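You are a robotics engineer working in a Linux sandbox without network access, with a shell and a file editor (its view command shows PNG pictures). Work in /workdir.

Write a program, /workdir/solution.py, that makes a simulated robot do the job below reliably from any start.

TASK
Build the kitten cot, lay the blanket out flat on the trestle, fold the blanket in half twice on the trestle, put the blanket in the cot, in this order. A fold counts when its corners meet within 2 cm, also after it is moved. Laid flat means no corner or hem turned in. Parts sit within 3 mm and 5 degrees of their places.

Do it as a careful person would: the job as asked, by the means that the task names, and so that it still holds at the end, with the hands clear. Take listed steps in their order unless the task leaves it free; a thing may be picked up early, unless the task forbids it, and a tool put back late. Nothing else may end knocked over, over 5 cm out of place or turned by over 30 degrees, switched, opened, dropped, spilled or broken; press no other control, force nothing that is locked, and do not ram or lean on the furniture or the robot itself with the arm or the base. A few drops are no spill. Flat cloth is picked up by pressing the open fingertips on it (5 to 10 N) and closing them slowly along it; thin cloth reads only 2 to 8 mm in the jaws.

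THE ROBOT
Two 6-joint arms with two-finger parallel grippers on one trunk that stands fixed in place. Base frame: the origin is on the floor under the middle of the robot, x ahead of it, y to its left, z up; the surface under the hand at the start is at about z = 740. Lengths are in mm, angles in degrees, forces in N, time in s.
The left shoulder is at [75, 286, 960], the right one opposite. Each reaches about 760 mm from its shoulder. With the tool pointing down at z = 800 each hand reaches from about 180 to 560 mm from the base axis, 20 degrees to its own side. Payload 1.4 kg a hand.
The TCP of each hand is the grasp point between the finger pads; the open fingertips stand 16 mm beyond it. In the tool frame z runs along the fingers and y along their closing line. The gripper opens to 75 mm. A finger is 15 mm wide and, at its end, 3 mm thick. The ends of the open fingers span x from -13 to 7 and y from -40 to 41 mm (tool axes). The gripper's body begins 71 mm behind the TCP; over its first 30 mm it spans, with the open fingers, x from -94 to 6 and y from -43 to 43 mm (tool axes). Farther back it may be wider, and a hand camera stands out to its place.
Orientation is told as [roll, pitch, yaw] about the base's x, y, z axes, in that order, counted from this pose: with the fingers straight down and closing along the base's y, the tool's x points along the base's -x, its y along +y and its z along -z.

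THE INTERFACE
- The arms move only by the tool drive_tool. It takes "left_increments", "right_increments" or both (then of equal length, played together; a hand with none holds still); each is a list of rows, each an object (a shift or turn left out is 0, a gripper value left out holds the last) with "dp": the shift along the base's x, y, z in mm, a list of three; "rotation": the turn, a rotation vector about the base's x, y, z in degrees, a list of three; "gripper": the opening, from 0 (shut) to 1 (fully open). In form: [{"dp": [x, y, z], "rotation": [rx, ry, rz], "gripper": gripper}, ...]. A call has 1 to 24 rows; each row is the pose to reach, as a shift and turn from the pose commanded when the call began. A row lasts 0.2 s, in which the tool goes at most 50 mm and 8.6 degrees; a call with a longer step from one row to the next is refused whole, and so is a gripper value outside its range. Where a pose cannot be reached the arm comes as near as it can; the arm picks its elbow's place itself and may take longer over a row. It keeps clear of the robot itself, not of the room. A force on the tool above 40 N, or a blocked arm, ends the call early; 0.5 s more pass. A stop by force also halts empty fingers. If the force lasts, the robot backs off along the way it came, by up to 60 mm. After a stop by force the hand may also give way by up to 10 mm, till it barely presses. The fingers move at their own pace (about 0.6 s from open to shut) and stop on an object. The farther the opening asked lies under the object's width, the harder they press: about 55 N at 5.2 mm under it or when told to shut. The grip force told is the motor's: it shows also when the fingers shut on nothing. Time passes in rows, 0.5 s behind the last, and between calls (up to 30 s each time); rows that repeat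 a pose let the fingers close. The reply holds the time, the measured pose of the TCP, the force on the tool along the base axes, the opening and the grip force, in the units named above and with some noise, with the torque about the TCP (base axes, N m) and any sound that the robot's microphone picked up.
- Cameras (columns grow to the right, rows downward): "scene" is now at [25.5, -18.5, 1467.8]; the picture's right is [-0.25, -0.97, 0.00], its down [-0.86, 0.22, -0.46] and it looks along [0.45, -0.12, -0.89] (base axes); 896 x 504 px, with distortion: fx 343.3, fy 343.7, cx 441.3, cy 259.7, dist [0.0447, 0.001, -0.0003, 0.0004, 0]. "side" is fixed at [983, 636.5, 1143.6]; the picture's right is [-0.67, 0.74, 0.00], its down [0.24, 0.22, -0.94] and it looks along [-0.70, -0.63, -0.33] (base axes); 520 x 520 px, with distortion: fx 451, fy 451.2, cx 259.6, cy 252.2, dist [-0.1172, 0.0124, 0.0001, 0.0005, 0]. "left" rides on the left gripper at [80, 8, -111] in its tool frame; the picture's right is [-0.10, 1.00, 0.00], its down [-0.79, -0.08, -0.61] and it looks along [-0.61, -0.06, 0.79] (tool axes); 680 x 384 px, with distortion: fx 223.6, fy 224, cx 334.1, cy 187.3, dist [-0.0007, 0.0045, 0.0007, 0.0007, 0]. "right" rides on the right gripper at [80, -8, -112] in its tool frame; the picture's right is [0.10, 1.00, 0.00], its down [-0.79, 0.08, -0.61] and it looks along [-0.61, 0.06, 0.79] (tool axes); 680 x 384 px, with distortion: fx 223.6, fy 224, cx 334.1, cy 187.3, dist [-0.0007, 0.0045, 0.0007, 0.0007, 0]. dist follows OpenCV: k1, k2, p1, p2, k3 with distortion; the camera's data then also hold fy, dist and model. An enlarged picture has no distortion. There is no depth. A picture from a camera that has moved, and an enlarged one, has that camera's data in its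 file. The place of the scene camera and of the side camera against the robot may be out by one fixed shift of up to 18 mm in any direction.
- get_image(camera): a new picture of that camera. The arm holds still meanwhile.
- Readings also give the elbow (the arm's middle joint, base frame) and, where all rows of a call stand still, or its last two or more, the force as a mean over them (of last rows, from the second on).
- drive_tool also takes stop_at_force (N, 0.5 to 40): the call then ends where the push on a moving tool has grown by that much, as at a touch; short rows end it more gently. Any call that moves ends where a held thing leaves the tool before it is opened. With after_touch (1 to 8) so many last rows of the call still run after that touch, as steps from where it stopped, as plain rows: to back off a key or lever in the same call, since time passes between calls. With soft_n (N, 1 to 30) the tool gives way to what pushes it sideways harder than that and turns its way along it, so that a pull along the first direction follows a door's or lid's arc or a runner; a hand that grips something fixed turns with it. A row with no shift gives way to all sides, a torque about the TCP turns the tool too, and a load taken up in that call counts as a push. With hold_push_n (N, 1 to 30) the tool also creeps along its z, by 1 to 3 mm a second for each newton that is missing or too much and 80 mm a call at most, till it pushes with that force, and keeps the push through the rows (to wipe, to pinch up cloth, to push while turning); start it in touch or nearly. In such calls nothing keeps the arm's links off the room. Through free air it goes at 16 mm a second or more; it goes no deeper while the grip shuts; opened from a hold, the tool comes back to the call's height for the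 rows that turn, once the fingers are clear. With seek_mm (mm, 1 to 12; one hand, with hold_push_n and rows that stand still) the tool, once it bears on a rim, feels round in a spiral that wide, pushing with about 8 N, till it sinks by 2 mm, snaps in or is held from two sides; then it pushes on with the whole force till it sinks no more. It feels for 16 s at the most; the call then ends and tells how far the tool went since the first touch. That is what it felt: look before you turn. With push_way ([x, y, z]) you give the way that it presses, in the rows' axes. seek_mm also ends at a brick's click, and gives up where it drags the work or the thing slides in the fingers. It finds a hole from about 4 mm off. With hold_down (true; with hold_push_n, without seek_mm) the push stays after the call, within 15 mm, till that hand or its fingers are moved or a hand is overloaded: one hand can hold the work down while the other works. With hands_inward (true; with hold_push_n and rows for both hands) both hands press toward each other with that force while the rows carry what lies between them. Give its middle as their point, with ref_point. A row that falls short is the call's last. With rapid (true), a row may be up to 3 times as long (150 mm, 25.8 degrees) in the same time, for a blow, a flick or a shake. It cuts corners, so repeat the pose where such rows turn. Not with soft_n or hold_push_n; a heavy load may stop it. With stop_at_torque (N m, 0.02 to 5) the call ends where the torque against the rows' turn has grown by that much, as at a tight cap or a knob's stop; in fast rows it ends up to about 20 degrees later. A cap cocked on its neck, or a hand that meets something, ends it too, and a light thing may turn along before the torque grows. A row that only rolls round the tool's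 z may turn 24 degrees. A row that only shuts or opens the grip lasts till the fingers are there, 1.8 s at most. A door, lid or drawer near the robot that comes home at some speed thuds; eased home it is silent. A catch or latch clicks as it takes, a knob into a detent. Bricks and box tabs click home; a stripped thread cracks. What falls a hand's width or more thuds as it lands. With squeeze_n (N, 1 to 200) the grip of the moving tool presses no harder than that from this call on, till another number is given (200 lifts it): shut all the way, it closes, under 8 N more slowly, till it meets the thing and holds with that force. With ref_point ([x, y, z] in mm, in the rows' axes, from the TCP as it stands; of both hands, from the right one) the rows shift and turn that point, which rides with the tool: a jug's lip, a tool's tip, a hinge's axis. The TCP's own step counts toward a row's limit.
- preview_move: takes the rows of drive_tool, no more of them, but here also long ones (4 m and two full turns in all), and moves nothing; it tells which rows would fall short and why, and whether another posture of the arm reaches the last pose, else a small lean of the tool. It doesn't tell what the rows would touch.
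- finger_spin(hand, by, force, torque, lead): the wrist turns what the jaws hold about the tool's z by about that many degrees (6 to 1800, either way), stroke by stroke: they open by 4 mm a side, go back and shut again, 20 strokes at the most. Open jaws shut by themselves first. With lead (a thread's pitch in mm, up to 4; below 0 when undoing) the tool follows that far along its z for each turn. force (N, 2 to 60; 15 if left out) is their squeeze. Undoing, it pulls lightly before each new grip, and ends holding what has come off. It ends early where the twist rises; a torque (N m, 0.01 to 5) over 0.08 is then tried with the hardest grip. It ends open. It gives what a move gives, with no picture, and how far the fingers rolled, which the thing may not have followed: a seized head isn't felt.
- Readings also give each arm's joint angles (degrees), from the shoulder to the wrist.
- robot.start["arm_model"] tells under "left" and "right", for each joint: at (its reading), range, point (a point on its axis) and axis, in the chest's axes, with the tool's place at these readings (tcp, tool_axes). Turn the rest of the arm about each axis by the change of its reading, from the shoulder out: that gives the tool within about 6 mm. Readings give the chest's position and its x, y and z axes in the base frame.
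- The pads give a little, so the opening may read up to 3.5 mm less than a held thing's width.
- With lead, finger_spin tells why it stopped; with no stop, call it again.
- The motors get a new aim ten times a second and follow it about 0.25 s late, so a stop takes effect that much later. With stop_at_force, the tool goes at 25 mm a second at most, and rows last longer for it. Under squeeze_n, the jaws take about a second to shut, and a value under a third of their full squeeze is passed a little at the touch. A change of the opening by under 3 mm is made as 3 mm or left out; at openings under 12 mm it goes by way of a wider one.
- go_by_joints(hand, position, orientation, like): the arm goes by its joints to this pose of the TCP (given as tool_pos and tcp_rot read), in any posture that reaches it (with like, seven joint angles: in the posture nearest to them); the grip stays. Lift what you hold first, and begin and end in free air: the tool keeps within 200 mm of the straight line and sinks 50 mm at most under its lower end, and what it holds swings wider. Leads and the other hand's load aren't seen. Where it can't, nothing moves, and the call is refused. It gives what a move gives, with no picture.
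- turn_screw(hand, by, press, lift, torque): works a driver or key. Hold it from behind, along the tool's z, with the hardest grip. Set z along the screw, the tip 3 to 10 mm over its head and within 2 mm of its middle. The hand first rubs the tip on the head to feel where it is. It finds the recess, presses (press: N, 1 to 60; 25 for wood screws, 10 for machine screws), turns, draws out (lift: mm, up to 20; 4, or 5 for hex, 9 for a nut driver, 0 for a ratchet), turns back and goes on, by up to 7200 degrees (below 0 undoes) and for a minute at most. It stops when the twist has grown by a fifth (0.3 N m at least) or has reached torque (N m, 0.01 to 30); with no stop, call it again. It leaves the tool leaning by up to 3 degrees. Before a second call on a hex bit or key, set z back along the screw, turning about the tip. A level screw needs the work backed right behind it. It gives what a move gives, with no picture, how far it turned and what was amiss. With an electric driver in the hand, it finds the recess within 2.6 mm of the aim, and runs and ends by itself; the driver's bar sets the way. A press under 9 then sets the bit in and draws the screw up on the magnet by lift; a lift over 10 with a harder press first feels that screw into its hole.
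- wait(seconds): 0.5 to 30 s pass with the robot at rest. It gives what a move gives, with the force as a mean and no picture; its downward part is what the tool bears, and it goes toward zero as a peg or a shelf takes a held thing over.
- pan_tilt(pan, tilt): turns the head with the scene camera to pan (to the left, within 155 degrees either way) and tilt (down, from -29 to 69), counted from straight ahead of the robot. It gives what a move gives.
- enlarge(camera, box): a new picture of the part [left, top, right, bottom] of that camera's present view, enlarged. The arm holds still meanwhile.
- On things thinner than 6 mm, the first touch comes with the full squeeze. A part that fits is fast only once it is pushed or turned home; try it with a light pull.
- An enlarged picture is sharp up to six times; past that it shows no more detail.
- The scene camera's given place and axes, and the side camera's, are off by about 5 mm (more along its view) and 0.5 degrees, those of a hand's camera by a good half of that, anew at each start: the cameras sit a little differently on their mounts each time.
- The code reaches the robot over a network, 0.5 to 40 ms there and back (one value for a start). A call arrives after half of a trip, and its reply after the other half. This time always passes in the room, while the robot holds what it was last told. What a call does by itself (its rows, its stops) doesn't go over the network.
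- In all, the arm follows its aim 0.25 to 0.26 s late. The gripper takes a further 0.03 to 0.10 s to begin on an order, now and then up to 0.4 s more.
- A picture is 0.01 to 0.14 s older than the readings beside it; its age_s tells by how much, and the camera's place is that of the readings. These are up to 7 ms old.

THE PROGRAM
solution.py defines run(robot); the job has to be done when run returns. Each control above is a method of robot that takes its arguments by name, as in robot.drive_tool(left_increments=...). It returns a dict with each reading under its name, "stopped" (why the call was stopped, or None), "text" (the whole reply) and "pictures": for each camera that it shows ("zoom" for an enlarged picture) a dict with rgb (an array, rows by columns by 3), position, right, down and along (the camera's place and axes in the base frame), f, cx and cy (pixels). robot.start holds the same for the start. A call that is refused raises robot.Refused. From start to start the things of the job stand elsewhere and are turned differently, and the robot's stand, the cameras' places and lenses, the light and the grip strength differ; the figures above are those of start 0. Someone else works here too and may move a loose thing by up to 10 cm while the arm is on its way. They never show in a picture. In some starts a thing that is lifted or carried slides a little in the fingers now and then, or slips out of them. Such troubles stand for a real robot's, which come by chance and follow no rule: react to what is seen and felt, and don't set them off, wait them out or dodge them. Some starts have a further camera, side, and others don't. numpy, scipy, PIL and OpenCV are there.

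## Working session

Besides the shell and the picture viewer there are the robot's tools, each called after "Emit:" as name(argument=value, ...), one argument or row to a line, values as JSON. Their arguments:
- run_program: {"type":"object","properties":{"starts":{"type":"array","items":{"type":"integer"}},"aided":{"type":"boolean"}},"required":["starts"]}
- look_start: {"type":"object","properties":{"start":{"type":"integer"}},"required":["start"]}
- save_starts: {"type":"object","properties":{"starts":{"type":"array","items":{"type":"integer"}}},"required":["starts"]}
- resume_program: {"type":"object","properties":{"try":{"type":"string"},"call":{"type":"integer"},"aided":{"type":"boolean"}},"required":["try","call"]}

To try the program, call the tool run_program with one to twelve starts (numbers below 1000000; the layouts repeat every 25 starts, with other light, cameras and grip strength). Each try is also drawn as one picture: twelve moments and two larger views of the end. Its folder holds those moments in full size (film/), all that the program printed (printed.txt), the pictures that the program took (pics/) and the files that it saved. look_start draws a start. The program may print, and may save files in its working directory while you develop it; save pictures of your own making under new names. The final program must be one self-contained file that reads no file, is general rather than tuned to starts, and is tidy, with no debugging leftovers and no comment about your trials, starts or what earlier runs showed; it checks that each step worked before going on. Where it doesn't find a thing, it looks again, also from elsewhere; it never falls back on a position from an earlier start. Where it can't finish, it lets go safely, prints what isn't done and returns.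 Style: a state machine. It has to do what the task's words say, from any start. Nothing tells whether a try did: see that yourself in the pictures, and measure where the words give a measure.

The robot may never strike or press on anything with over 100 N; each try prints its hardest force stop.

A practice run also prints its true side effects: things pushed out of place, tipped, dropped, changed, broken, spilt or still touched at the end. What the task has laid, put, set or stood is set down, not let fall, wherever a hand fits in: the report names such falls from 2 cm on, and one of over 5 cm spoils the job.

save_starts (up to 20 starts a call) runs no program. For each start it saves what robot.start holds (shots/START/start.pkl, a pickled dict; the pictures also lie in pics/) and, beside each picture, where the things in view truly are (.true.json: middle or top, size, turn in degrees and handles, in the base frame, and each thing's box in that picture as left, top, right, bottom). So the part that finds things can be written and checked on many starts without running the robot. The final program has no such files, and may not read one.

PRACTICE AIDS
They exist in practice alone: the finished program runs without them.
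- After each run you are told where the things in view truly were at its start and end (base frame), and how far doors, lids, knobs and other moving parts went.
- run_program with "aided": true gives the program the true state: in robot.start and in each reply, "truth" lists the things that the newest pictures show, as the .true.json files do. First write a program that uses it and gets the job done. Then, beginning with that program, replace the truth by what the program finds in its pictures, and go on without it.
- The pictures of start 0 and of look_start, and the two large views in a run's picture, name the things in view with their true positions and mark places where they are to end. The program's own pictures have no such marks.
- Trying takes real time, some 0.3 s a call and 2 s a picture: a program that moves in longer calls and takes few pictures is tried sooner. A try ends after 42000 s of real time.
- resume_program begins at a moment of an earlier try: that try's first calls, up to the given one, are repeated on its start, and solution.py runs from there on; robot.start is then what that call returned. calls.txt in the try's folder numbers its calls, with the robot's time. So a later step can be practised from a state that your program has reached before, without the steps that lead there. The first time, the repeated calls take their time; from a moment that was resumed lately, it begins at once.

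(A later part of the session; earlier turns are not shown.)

```bash
cd /workdir; cat runs/008_start*/log.txt
```

```text
[6 t=5.4 r=10] cot [ 394.6 -419.8  753.4] -89.86 0.94 
[6 t=5.4 r=10] leaflet [660.3 133.8 740. ] -101.08 0.80 
[7 t=5.4 r=12] rack [366.  268.1 741.2] 15.04 0.47 0.73 
[10 t=10.8 r=16] hand left [12.5  0.9 -0.2] 0.49 d001_hand.jpg
[11 t=10.8 r=17] hand right [ 1.5 -2.9  1.6] 0.83 d002_hand.jpg
[14 t=13.7 r=20] hand left [15.8  6.5  5. ] 0.91 d003_hand.jpg
[15 t=13.7 r=21] hand right [ 5.6 -4.9  0.5] 0.91 d004_hand.jpg
[18 t=17.2 r=25] hand left [10.  10.3 -2.4] 0.84 d005_hand.jpg
[19 t=17.2 r=26] hand right [ 6.1  0.4 -0. ] 0.94 d006_hand.jpg
[22 t=21.1 r=30] hand left [10.   4.6 -0.4] 0.81 d007_hand.jpg
[23 t=21.1 r=31] hand right [3.3 1.  4.2] 0.71 d008_hand.jpg
[26 t=23.8 r=34] hand left [-3.1  0.  35.2] 0.48 d009_hand.jpg
[27 t=23.8 r=35] hand right [3.2 0.3 1. ] 0.86 d010_hand.jpg
[30 t=26.5 r=38] hand left [-2.9  0.1 34.9] 0.50 d011_hand.jpg
[31 t=26.5 r=38] hand right [3.4 0.5 0.2] 0.78 d012_hand.jpg
[34 t=29.6 r=42] hand left [1.9 6.9 8.5] 0.23 d013_hand.jpg
[35 t=29.6 r=43] hand right [2.8 0.3 3.3] 0.80 d014_hand.jpg
[35 t=29.6 r=43] calibration 10 [  3.9  -0.5   1.9   5.7  -0.1   0.2   3.4   0.   -0.2  -1.    0.   -1.2  -0.1  -0.1   3.5 -18.1  -1.   -1. ] 0.81 
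ERR cot [11.8 22.6 -0.2] rack [-29.4  18.8   0.3] 3.5 table [-13.1  32.9  -0.4] [ 759.5 1396.1]
[37 t=34.6 r=48] all d015_all.jpg
[6 t=5.0 r=9] cot [ 384.2 -561.5  752.5] -89.52 0.78 
[6 t=5.0 r=9] leaflet [ 574.  -103.1  740. ] -96.80 0.72 
[7 t=5.0 r=11] rack [429.6 264.3 741.2] 13.64 0.52 0.76 
[10 t=10.5 r=15] hand left [-7.3  2.1 16.7] 0.57 d001_hand.jpg
[11 t=10.5 r=16] hand right [ 6.  10.8  5.5] 0.87 d002_hand.jpg
[14 t=14.5 r=20] hand left [-3.4  9.3  4.1] 0.83 d003_hand.jpg
[15 t=14.5 r=21] hand right [1.9 9.7 4.4] 0.84 d004_hand.jpg
[18 t=17.7 r=24] hand left [-4.1  7.4  2.8] 0.82 d005_hand.jpg
[19 t=17.7 r=25] hand right [ 3.1 13.9  4.3] 0.88 d006_hand.jpg
[22 t=20.8 r=28] hand left [-10.6   7.9  13.4] 0.73 d007_hand.jpg
[23 t=20.8 r=29] hand right [6.8 5.7 4. ] 0.81 d008_hand.jpg
[26 t=25.4 r=34] hand left [-10.5   7.9  13.4] 0.73 d009_hand.jpg
[27 t=25.4 r=35] hand right [-0.9  2.2 -1.1] 0.76 d010_hand.jpg
[30 t=28.4 r=38] hand left [-10.7   7.9  13.5] 0.73 d011_hand.jpg
[31 t=28.4 r=39] hand right [-1.   9.3  1.3] 0.77 d012_hand.jpg
[34 t=31.3 r=43] hand left [-10.7   7.9  13.5] 0.73 d013_hand.jpg
[35 t=31.3 r=43] hand right [1.6 3.6 6. ] 0.69 d014_hand.jpg
[35 t=31.3 r=44] calibration 13 [-1.1 -0.7 -1.7  4.   0.2  0.9 -1.6 -0.   0.4  2.5  1.2  1.1  0.2  0.1 -1.6 -2.6 -5.3  2. ] 0.72 
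ERR cot [-18.3  -4.    0.1] rack [ 0.  -6.   3.6] -1.0 table [ 7.9 -5.6  1.1] [ 721.5 1395.2]
[37 t=36.4 r=49] all d015_all.jpg
[6 t=5.7 r=10] cot [673.7   4.6 753.5] -45.15 0.96 
[6 t=5.7 r=10] leaflet [506.  488.6 740. ] -56.92 0.79 
[7 t=5.7 r=11] rack [ 17.8 521.6 740. ] 80.91 0.10 0.05 
[10 t=9.3 r=15] rack [ 71.  595.4 740.3] 55.06 0.20 0.46 
[14 t=15.7 r=23] rack [ 70.4 594.2 741.4] 55.04 0.25 0.60 
[17 t=19.4 r=26] hand left [-5.8  2.4  5.3] 0.83 d001_hand.jpg
[18 t=19.4 r=27] hand right [-7.8 -0.8 -4. ] 0.91 d002_hand.jpg
[21 t=22.4 r=31] hand left [-7.4 -4.   8.3] 0.68 d003_hand.jpg
[22 t=22.4 r=31] hand right [-8.  -0.8 -4. ] 0.90 d004_hand.jpg
[25 t=25.2 r=34] hand left [-6.3  3.   2. ] 0.88 d005_hand.jpg
[26 t=25.2 r=35] hand right [-7.6 -0.8 -4.3] 0.90 d006_hand.jpg
[29 t=28.1 r=39] hand left [-5.6 -2.9  6.2] 0.83 d007_hand.jpg
[30 t=28.1 r=39] hand right [-8.  -0.7 -3.9] 0.89 d008_hand.jpg
[33 t=31.9 r=43] hand left [ 6.3 -2.1 11.1] 0.86 d009_hand.jpg
[34 t=31.9 r=44] hand right [-8.2 -0.7 -3.9] 0.90 d010_hand.jpg
[37 t=34.3 r=47] hand left [1.2 1.8 7.7] 0.88 d011_hand.jpg
[38 t=34.3 r=48] hand right [-8.  -0.7 -4.1] 0.89 d012_hand.jpg
[41 t=38.7 r=53] hand left [3.5 1.3 7.1] 0.95 d013_hand.jpg
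[42 t=38.7 r=53] hand right [-9.7 -1.6 -2.7] 0.85 d014_hand.jpg
[42 t=38.7 r=54] calibration 14 [ 2.  -0.2  0.7  3.2 -2.1  2.2  1.8  0.2 -0.7  1.5 -1.9  1.8 -0.1 -0.   1.7 -2.  -2.9 -0.6] 0.69 
ERR cot [-7.7  9.8 -0.1] rack [-22.5  -4.6   0.1] 1.8 table [ 50.7 -66.7  -0.6] [ 757.2 1195.6]
[44 t=44.0 r=59] all d015_all.jpg
```

```bash
cd /workdir && ls && wc -l src/*.py dev/*.py && cat src/a_base.py
```

```text
dev
pics
runs
shots
solution.py
src
start0
  196 src/a_base.py
  195 src/b_shapes.py
   74 src/c_room.py
  192 src/d_rig.py
  251 src/e_survey.py
   68 dev/lib.py
   12 dev/mos.py
  988 total
"""Builds the kitten cot, spreads the blanket, folds it twice and lays it in the cot."""
import itertools

import cv2
import numpy as np
from scipy import ndimage, optimize
from scipy.spatial.transform import Rotation

HANDS = ("left", "right")
SIDE = {"left": 1.0, "right": -1.0}
OTHER = {"left": "right", "right": "left"}
EX, EY, EZ = np.eye(3)
TABLE_Z = 740.0


# ---------------------------------------------------------------- geometry

def unit(v):
    v = np.asarray(v, float)
    return v / np.maximum(np.linalg.norm(v, axis=-1, keepdims=True), 1e-12)


def norm(v):
    return np.linalg.norm(v, axis=-1)


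def turn(axis, degrees=1.0):
    return Rotation.from_rotvec(np.radians(degrees) * np.asarray(axis, float)).as_matrix()


def turn_vector(rotation):
    return np.degrees(Rotation.from_matrix(rotation).as_rotvec())


def frame(rotation=np.eye(3), origin=(0, 0, 0)):
    pose = np.zeros(np.broadcast_shapes(np.shape(rotation)[:-2], np.shape(origin)[:-1]) + (4, 4))
    pose[..., :3, :3], pose[..., :3, 3], pose[..., 3, 3] = rotation, origin, 1.0
    return pose


def shift(x, y=None, z=None):
    return frame(origin=x if y is None else (x, y, z))


def inverse(pose):
    return frame(pose[:3, :3].T, -pose[:3, :3].T @ pose[:3, 3])


def apply(pose, points):
    """Carries points by one pose, or by each pose of a stack."""
    origin = pose[:3, 3] if pose.ndim == 2 else pose[..., None, :3, 3]
    return np.asarray(points, float) @ np.swapaxes(pose[..., :3, :3], -1, -2) + origin


def blend(a, b, share):
    rotation = turn(turn_vector(b[:3, :3] @ a[:3, :3].T), share) @ a[:3, :3]
    return frame(rotation, a[:3, 3] + share * (b[:3, 3] - a[:3, 3]))


def apart(a, b):
    """Distance (mm) and angle (degrees) between two poses."""
    return norm(a[:3, 3] - b[:3, 3]), norm(turn_vector(a[:3, :3] @ b[:3, :3].T))


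def heading(v):
    return np.degrees(np.arctan2(v[1], v[0]))


def toward(degrees):
    return np.array([np.cos(np.radians(degrees)), np.sin(np.radians(degrees)), 0.0])


def wrap(degrees):
    return (degrees + 180.0) % 360.0 - 180.0


def at_height(point, z):
    return np.array([point[0], point[1], z], float)


# ---------------------------------------------------------------- arm kinematics

DOWN = np.diag([-1.0, 1.0, -1.0])
ARM_BASE = {hand: np.array([60.0, 300.0 * SIDE[hand], 960.0]) for hand in HANDS}
SHOULDER, UPPER_ARM, FOREARM, WRIST = 20.0, 264.0, np.hypot(245.0, 60.0), 74.0
FOREARM_KINK = np.degrees(np.arctan2(60.0, 245.0))
WRIST_TO_TCP = np.array([44.0, 0.0, 166.3])
JOINT_RANGE = {
    "left": np.array([[-173, 148], [-88, 118], [2, 175], [-88, 88], [-88, 88], [-118, 118.0]]),
    "right": np.array([[-148, 173], [-88, 118], [2, 175], [-88, 88], [-88, 88], [-118, 118.0]]),
}
MOTOR_RANGE = {hand: limits + [(1, -1), (1, -1), (18, -1), (1, -1), (1, -1), (1, -1)]
               for hand, limits in JOINT_RANGE.items()}
MOST_BIAS = np.array([3.0, 4.0, 4.0, 9.0, 9.0, 12.0])


def about(axis, angles):
    """Rotations about one of the three axes, for an array of angles in radians."""
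    i, j = (axis + 1) % 3, (axis + 2) % 3
    matrices = np.zeros(np.shape(angles) + (3, 3))
    matrices[..., axis, axis] = 1.0
    matrices[..., i, i] = matrices[..., j, j] = np.cos(angles)
    matrices[..., j, i], matrices[..., i, j] = np.sin(angles), -np.sin(angles)
    return matrices


def arm_points(hand, joints):
    """Shoulder, elbow and the two wrist joints, and the tool's pose, for one posture or many."""
    swing, shoulder, elbow, wrist, bend, roll = np.moveaxis(np.radians(joints), -1, 0)
    plane = about(2, swing)
    points = [ARM_BASE[hand] + SHOULDER * plane[..., 0]]
    for length, angle in ((UPPER_ARM, shoulder), (FOREARM, shoulder + elbow - np.radians(FOREARM_KINK)),
                          (WRIST, shoulder + elbow + wrist)):
        points.append(points[-1] + length * (plane @ about(1, angle))[..., 2])
    rotation = plane @ about(1, shoulder + elbow + wrist - np.pi) @ about(0, bend) @ about(2, roll) @ DOWN
    return np.stack(points, -2), frame(rotation, points[-1] + rotation @ WRIST_TO_TCP)


def tool_pose(hand, joints):
    return arm_points(hand, joints)[1]


def solve_arm(hand, poses, offsets=np.zeros(6)):
    """Joint angles for one tool pose or many, and the slack (degrees) to the nearest limit."""
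    rotation = poses[..., :3, :3]
    x, y, z = np.moveaxis(poses[..., :3, 3] - rotation @ WRIST_TO_TCP - ARM_BASE[hand], -1, 0)
    swing = np.arctan2(y, x)
    c, s = np.cos(swing)[..., None], np.sin(swing)[..., None]
    m = rotation @ DOWN
    ahead, across = c * m[..., 0, :] + s * m[..., 1, :], c * m[..., 1, :] - s * m[..., 0, :]
    pitch = np.arctan2(ahead[..., 2], m[..., 2, 2])
    bend = -np.arcsin(np.clip(across[..., 2], -1, 1))
    roll = np.arctan2(across[..., 0], across[..., 1])
    out, up = np.hypot(x, y) - SHOULDER + WRIST * np.sin(pitch), z + WRIST * np.cos(pitch)
    span = np.hypot(out, up)
    knee = np.arccos(np.clip((span ** 2 - UPPER_ARM ** 2 - FOREARM ** 2) / (2 * UPPER_ARM * FOREARM), -1, 1))
    shoulder = np.arctan2(out, up) - np.arctan2(FOREARM * np.sin(knee), UPPER_ARM + FOREARM * np.cos(knee))
    elbow = knee + np.radians(FOREARM_KINK)
    joints = np.degrees(np.stack([swing, shoulder, elbow, pitch + np.pi - shoulder - elbow, bend, roll], -1))
    limits = JOINT_RANGE[hand] + offsets[:, None]
    slack = np.minimum(joints - limits[:, 0], limits[:, 1] - joints).min(-1)
    return joints, np.minimum(slack, (UPPER_ARM + FOREARM - span) / 2.0)


# ---------------------------------------------------------------- pictures

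class Picture:
    """A picture with its camera: maps between pixels and the base frame."""

    def __init__(self, data, gains=(1.0, 1.0, 1.0), correction=np.eye(4)):
        self.rgb = np.asarray(data["rgb"], np.float32) * np.float32(gains)
        axes = Rotation.from_matrix(np.array([data["right"], data["down"], data["along"]]).T)
        self.pose = correction @ frame(axes.as_matrix(), data["position"])
        self.focal = np.array([data["f"], data.get("fy", data["f"])], float)
        self.middle = np.array([data["cx"], data["cy"]], float)
        self.lens = np.array(data.get("dist", np.zeros(5)), float)
        self.size = np.array(self.rgb.shape[1::-1])

    @property
    def eye(self):
        return self.pose[:3, 3]

    def _distort(self, p):
        k1, k2, p1, p2, k3 = self.lens
        x, y = p[..., 0], p[..., 1]
        r2 = x * x + y * y
        gain = 1 + r2 * (k1 + r2 * (k2 + r2 * k3))
        return np.stack([x * gain + 2 * p1 * x * y + p2 * (r2 + 2 * x * x),
                         y * gain + 2 * p2 * x * y + p1 * (r2 + 2 * y * y)], -1)

    def pixels(self, points):
        local = (np.asarray(points, float) - self.eye) @ self.pose[:3, :3]
        flat = local[..., :2] / np.maximum(local[..., 2], 0.2 * norm(local[..., :2]) + 1e-6)[..., None]
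        return (self._distort(flat) if self.lens.any() else flat) * self.focal + self.middle

    def rays(self, pixels):
        seen = flat = (np.asarray(pixels, float) - self.middle) / self.focal
        for _ in range(8 if self.lens.any() else 0):
            flat = flat + 0.9 * (seen - self._distort(flat))
        return unit(np.concatenate([flat, np.ones(flat.shape[:-1] + (1,))], -1) @ self.pose[:3, :3].T)

    def on_level(self, pixels, z):
        rays = self.rays(pixels)
        return self.eye + rays * ((z - self.eye[2]) / np.minimum(rays[..., 2], -1e-3))[..., None]

    def shows(self, pixels, margin=0):
        return np.all((pixels >= margin) & (pixels <= self.size - 1 - margin), -1)


def sample(image, pixels):
    """Values of an image at fractional pixels of any shape; zero outside."""
    flat = np.asarray(pixels, np.float32).reshape(-1, 2)
    count = len(flat)
    flat = np.concatenate([flat, np.zeros((1024 - count % 1024, 2), np.float32)]).reshape(-1, 1024, 2)
    values = cv2.remap(image, flat, None, cv2.INTER_LINEAR)
    return values.reshape((-1,) + image.shape[2:])[:count].reshape(np.shape(pixels)[:-1] + image.shape[2:])
```

```bash
cd /workdir && cat src/b_shapes.py src/c_room.py
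```

```text
# ---------------------------------------------------------------- rigid shapes and their outlines

def block(xs, ys, zs):
    return np.array(list(itertools.product(xs, ys, zs)), float)


def plate(outline, thickness=9.0):
    return np.array([(x, y, z) for x, z in outline for y in (-thickness / 2, thickness / 2)], float)


def mirrored(outline):
    return list(outline) + [(-x, z) for x, z in outline]


COT_FLOOR, POST_TOP, SLOT_Y, BOARD_HALF = 28.0, 85.0, 172.0, 134.0
COT = [block((-136, 136), (-188, 188), (20, COT_FLOOR))] + [
    part * (sx, sy, 1) for sx in (-1, 1) for sy in (-1, 1) for part in (
        block((136, 147), (0, 157), (12, 59)), block((135.5, 149), (156.5, 188), (0, POST_TOP)),
        block((125.5, 136), (156.5, 166), (COT_FLOOR, POST_TOP)),
        block((125.5, 136), (178, 188), (COT_FLOOR, POST_TOP)))]
BOARDS = {
    "headboard": [plate(mirrored([(133, 0), (134, 5), (134, 61), (84.5, 111), (41, 114), (0, 115.5)]))]
    + [plate([(84.5 * s, 111), (75 * s, 149), (41 * s, 114), (60 * s, 100)]) for s in (-1, 1)],
    "footboard": [plate(mirrored([(133, 0), (134, 5), (134, 61), (67, 67.5), (0, 70)]))],
}

RACK = block((-80, 80), (-47, 47), (0, 26))
RACK_SLOT = {"headboard": shift(0, 25, 6), "footboard": shift(0, -25, 6)}
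LEAFLET = [np.array([(x, y, z) for x in (-210, 210) for y, z in ((0, 0), (3, 0), (133, 265), (136, 265))], float)]


def gripper_shape(hand, gap):
    """The finger ends and the hand camera, and the parts of the hand that may hide them."""
    inner, side = gap / 2 + 0.3, SIDE[hand]
    levels = ((16, -6.5, 2.1), (-12, -30.3, 7.5), (-28, -44.0, 14.5))
    parts = [np.array([(x, s * y, z) for z, back, thickness in pair for x in (back, 5.0)
                       for y in (inner, inner + thickness)])
             for s in (-1, 1) for pair in zip(levels, levels[1:])]
    along, right = unit([-0.61, -0.061 * side, 0.79]), unit([-0.1 * side, 0.995, 0])
    parts.append(block(*[(-10.1, 10.1)] * 3) @ [right, np.cross(along, right), along] + (86.4, 7.8 * side, -120.1))
    rest = [block((-96, 6), (s * inner, s * (inner + 18)), (-55, -27)) for s in (-1, 1)]
    rest += [block((-98, 8), (-inner - 24, inner + 24), (-78, -50)), block((-92, -10), (-33, 33), (-230, -70)),
             block((-20, 72), (5 * side - 7, 5 * side + 7), (-128, -112))]
    return parts, rest


def tints(rgb, blur=0.8):
    """Log ratios of red and of blue to green, which shade hardly changes."""
    logs = np.log(cv2.GaussianBlur(rgb.astype(np.float32), (0, 0), blur) + 6.0)
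    return logs[..., 0] - logs[..., 1], logs[..., 2] - logs[..., 1]


def wooden(picture):
    red, blue = tints(picture.rgb)
    return np.clip(np.minimum(red, -0.1 - blue + np.maximum(0.3 - red, 0)) / 0.5, -0.5, 0.5)


def colourless(picture):
    red, blue = tints(picture.rgb)
    return -np.clip(np.hypot(red - 0.01, 0.5 * (blue + 0.05)) / 0.24, 0.0, 1.0)


def hull_of(picture, points):
    pixels = np.clip(picture.pixels(points), -1e4, 1e4)
    order = cv2.convexHull(pixels.astype(np.float32), returnPoints=False).ravel()
    return order, pixels[order]


def within(hull, pixels, margin=0.0):
    edges = np.roll(hull, -1, 0) - hull
    normals = unit(np.stack([edges[:, 1], -edges[:, 0]], 1))
    return (pixels @ normals.T - (hull * normals).sum(1)).max(1) <= margin


def outline(picture, parts, pose, covers=(), spacing=4.0):
    """Points on the visible silhouette of convex parts: in the shape, in the picture, and normals."""
    hulls = [hull_of(picture, apply(pose, part)) for part in parts]
    points, normals = [np.zeros((0, 3))], [np.zeros((0, 2))]
    for part, (order, hull) in zip(parts, hulls):
        for a, b, edge in zip(part[order], part[np.roll(order, -1)], np.roll(hull, -1, 0) - hull):
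            count = min(int(norm(edge) / spacing), 300)
            points.append(a + np.outer((np.arange(count) + 0.5) / max(count, 1), b - a))
            normals.append(np.tile(unit([edge[1], -edge[0]]), (count, 1)))
    points, normals = np.concatenate(points), np.concatenate(normals)
    pixels = picture.pixels(apply(pose, points))
    keep = picture.shows(pixels, 3)
    for _, hull in hulls:
        keep &= ~within(hull, pixels + 2.0 * normals)
    for cover in covers:
        keep &= ~within(hull_of(picture, cover)[1], pixels, 3.0)
    return points[keep], pixels[keep], normals[keep]


def contrast(image, pixels, normals, width=1.5):
    return sample(image, pixels - width * normals) - sample(image, pixels + width * normals)


def best_offset(image, pixels, normals, reach):
    """The shift of an outline in the picture that gives it the most contrast."""
    step = max(1.0, reach / 14.0)
    grid = np.mgrid[-reach:reach + 1:step, -reach:reach + 1:step].reshape(2, -1).T
    some = slice(None, None, max(1, len(pixels) // 200))
    scores = contrast(cv2.GaussianBlur(image, (0, 0), 0.6 * step), pixels[some] + grid[:, None],
                      normals[some], 1.0 + step).mean(1)
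    return grid[np.argmax(scores * (1 - 0.1 * (norm(grid) / reach) ** 2))]


def nearest_edges(image, pixels, normals, reach):
    """Distance along each normal to the best edge, and its strength."""
    steps = np.arange(-np.ceil(reach) - 1, np.ceil(reach) + 2)
    response = contrast(image, pixels[:, None] + steps[:, None] * normals[:, None], normals[:, None])
    best = 1 + np.argmax((response * (1 - 0.4 * (steps / steps[-1]) ** 2))[:, 1:-1], 1)
    before, peak, after = (response[np.arange(len(best)), best + i] for i in (-1, 0, 1))
    fraction = np.clip(0.5 * (after - before) / np.maximum(2 * peak - before - after, 1e-3), -1, 1)
    return steps[best] + fraction, peak


def fit_shape(pictures, parts, pose, feature, reach, loose=(5.0, 10.0), covers=()):
    """Refines a shape's pose on its silhouette.

    reach (mm) is how far the guess may be off in the picture, loose its spread in degrees and mm.
    Gives the pose and the share of the outline that lies on an edge.
    """
    images = [feature(picture) for picture in pictures]
    centre = apply(pose, np.concatenate(parts).mean(0))
    spread = np.concatenate([np.broadcast_to(s, 3) for s in loose])

    def moved(change):
        return shift(centre + change[3:]) @ frame(turn(change[:3])) @ shift(-centre) @ pose

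    change, support = np.zeros(6), 0.0
    for stage, share in enumerate((0.5, 0.35, 0.2, 0.1, 0.05, 0.0)):
        matches = []
        for picture, image in zip(pictures, images):
            points, pixels, normals = outline(picture, parts, moved(change), covers)
            if len(points) < 10:
                continue
            span = reach * picture.focal[0] / norm(centre - picture.eye)
            if stage == 0:
                pixels = pixels + best_offset(image, pixels, normals, span)
            offsets, strength = nearest_edges(image, pixels, normals, 2.0 + share * span)
            weights = np.clip((strength - 0.1) / 0.3, 0, 1) * picture.shows(pixels, 3)
            matches.append((picture, points, pixels + offsets[:, None] * normals, normals, weights))
        if not matches:
            return pose, 0.0

        def misses(trial):
            placed = moved(trial)
            return np.concatenate([((picture.pixels(apply(placed, points)) - goals) * normals).sum(1)
                                   for picture, points, goals, normals, _ in matches])

        weights = np.concatenate([match[-1] for match in matches])
        for softness in (8.0, 4.0, 2.0, 1.0, 1.0) if stage else (100.0, 16.0, 8.0, 4.0, 2.0):
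            miss = misses(change)
            slopes = np.stack([(misses(change + 0.01 * step) - miss) / 0.01 for step in np.eye(6)], 1)
            weighted = slopes.T * (0.2 * weights / (1 + (miss / softness) ** 2))
            change -= np.linalg.solve(weighted @ slopes + np.diag(spread ** -2.0),
                                      weighted @ miss + change / spread ** 2)
        support = np.mean((weights > 0.3) & (np.abs(misses(change)) < 1.5))
    return moved(change), support


def fill(picture, solids, scale=1.0):
    """The pixels that convex solids take up."""
    mask = np.zeros((picture.size[::-1] * scale).astype(int), np.uint8)
    for solid in solids:
        cv2.fillConvexPoly(mask, (hull_of(picture, solid)[1] * scale * 8).astype(np.int32), 1, shift=3)
    return mask.view(bool)


def search_shape(picture, parts, evidence, places, yaws):
    """The standing pose in which a shape covers the most evidence, and the mean evidence there."""
    rng = np.random.default_rng(0)
    sizes = np.array([np.prod(np.sort(np.ptp(part, axis=0))[1:]) for part in parts])
    inner = np.array([rng.dirichlet(np.full(len(parts[i]), 0.15)) @ parts[i]
                      for i in rng.choice(len(parts), 50, p=sizes / sizes.sum())])
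    soft = cv2.GaussianBlur(evidence, (0, 0), 1.5)
    scores = np.array([sample(soft, picture.pixels(places[:, None] + inner @ turn(EZ, yaw).T)).mean(1)
                       for yaw in yaws])

    def placed(guess):
        return frame(turn(EZ, guess[2] / 2), at_height(guess, TABLE_Z))

    def covered(guess):
        return evidence[fill(picture, [apply(placed(guess), part) for part in parts])]

    rows, columns = np.unravel_index(np.argsort(-scores, axis=None)[:300], scores.shape)
    guesses = sorted((np.r_[places[j, :2], 2 * yaws[i]] for i, j in zip(rows, columns)),
                     key=lambda guess: -covered(guess).sum())
    best = min((optimize.minimize(lambda guess: -covered(guess).sum(), guess, method="Nelder-Mead", options={
        "initial_simplex": guess + np.r_[np.zeros((1, 3)), 15 * np.eye(3)], "xatol": 0.5, "fatol": 5, "maxfev": 150})
        for guess in guesses[:12:3]), key=lambda result: result.fun).x
    return placed(best), covered(best).sum() / max(len(covered(best)), 1)


# ---------------------------------------------------------------- clearances

class Boxes:
    """A set of obstacles, each given as a pose and the points that it spans there."""

    def __init__(self, items):
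        self.items = list(items)

    def __add__(self, other):
        return Boxes(self.items + other.items)

    def distance(self, points):
        nearest = np.full(np.shape(points)[:-1], 1e3)
        for pose, corners in self.items:
            low, high = corners.min(0), corners.max(0)
            beyond = np.abs(apply(inverse(pose), points) - (low + high) / 2) - (high - low) / 2
            nearest = np.minimum(nearest, norm(np.maximum(beyond, 0)) + np.minimum(beyond.max(-1), 0))
        return nearest

    def solids(self):
        return [apply(pose, corners) for pose, corners in self.items]


BEAM = block((-100, 160), (-410, 410), (840, 900))
BODY = Boxes([(np.eye(4), BEAM), (np.eye(4), block((-90, 0), (-45, 45), (0, 1600))),
              (np.eye(4), block((-90, 80), (-80, 100), (1430, 1600)))])
TABLE_TOP = Boxes([(np.eye(4), block((-2000, 2000), (-2000, 2000), (0, TABLE_Z)))])
FINGER_BALLS = np.array([(0, 2, 11, 5), (-5, 3, -2, 8), (-5, 6, -24, 11), (-28, 5, -20, 9),
                         (-8, 11, -48, 14), (-45, 11, -46, 14), (-82, 11, -52, 14)], float)
HAND_BALLS = np.array([(-15, 25, -78, 22), (-15, -25, -78, 22), (-73, 25, -80, 25), (-73, -25, -80, 25),
                       (-44, 0, -115, 34), (-50, 0, -166, 44), (86, 0, -120, 22), (40, 0, -120, 12)], float)
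LINK_BALLS = np.array([(0, 0.5, 42), (0, 0.75, 45), (1, 0, 55), (1, 0.25, 42), (1, 0.5, 36), (1, 0.75, 34), (2, 0, 45)])


def arm_balls(hand, joints, gap=75.0, load=(), fingers=True):
    """Centres and radii of balls that cover the arm, its hand and a load (balls in the tool's frame)."""
    points, pose = arm_points(hand, joints)
    local = [HAND_BALLS, np.reshape(load, (-1, 4))]
    if fingers:
        local += [(FINGER_BALLS + (0, gap / 2, 0, 0)) * (1, s, 1, 1) for s in (-1, 1)]
    local = np.concatenate(local)
    link, share = LINK_BALLS[:, 0].astype(int), LINK_BALLS[:, 1:2]
    centres = points[..., link, :] * (1 - share) + points[..., link + 1, :] * share
    return np.concatenate([centres, apply(pose, local[:, :3])], -2), np.r_[LINK_BALLS[:, 2], local[:, 3]]


def clearance(balls, boxes):
    return (boxes.distance(balls[0]) - balls[1]).min(-1)


def between(first, second):
    """The least distance between two sets of balls."""
    distances = norm(first[0][..., :, None, :] - second[0][..., None, :, :])
    return (distances - first[1][:, None] - second[1]).min((-1, -2))


def sight(eye, points, balls):
    """For each point, by how much the line of sight to it passes the balls."""
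    rays, centres = unit(points - eye), balls[0] - eye
    along = np.minimum(rays @ np.swapaxes(centres, -1, -2), norm(points - eye)[..., None])
    return (norm(centres[..., None, :, :] - along[..., None] * rays[..., None, :]) - balls[1]).min(-1)


def shade(picture, balls, grow=0.0):
    """The pixels that balls hide."""
    mask = np.zeros(picture.size[::-1], np.uint8)
    for centre, radius in zip(*balls):
        ray = unit(centre - picture.eye)
        across = unit(np.cross(ray, picture.pose[:3, 0] + 0.01))
        rim = Rotation.from_rotvec(np.outer(np.arange(12) * np.pi / 6, ray)).apply(across * (radius + grow))
        cv2.fillConvexPoly(mask, hull_of(picture, centre + rim)[1].astype(np.int32), 1)
    return mask.view(bool)
```

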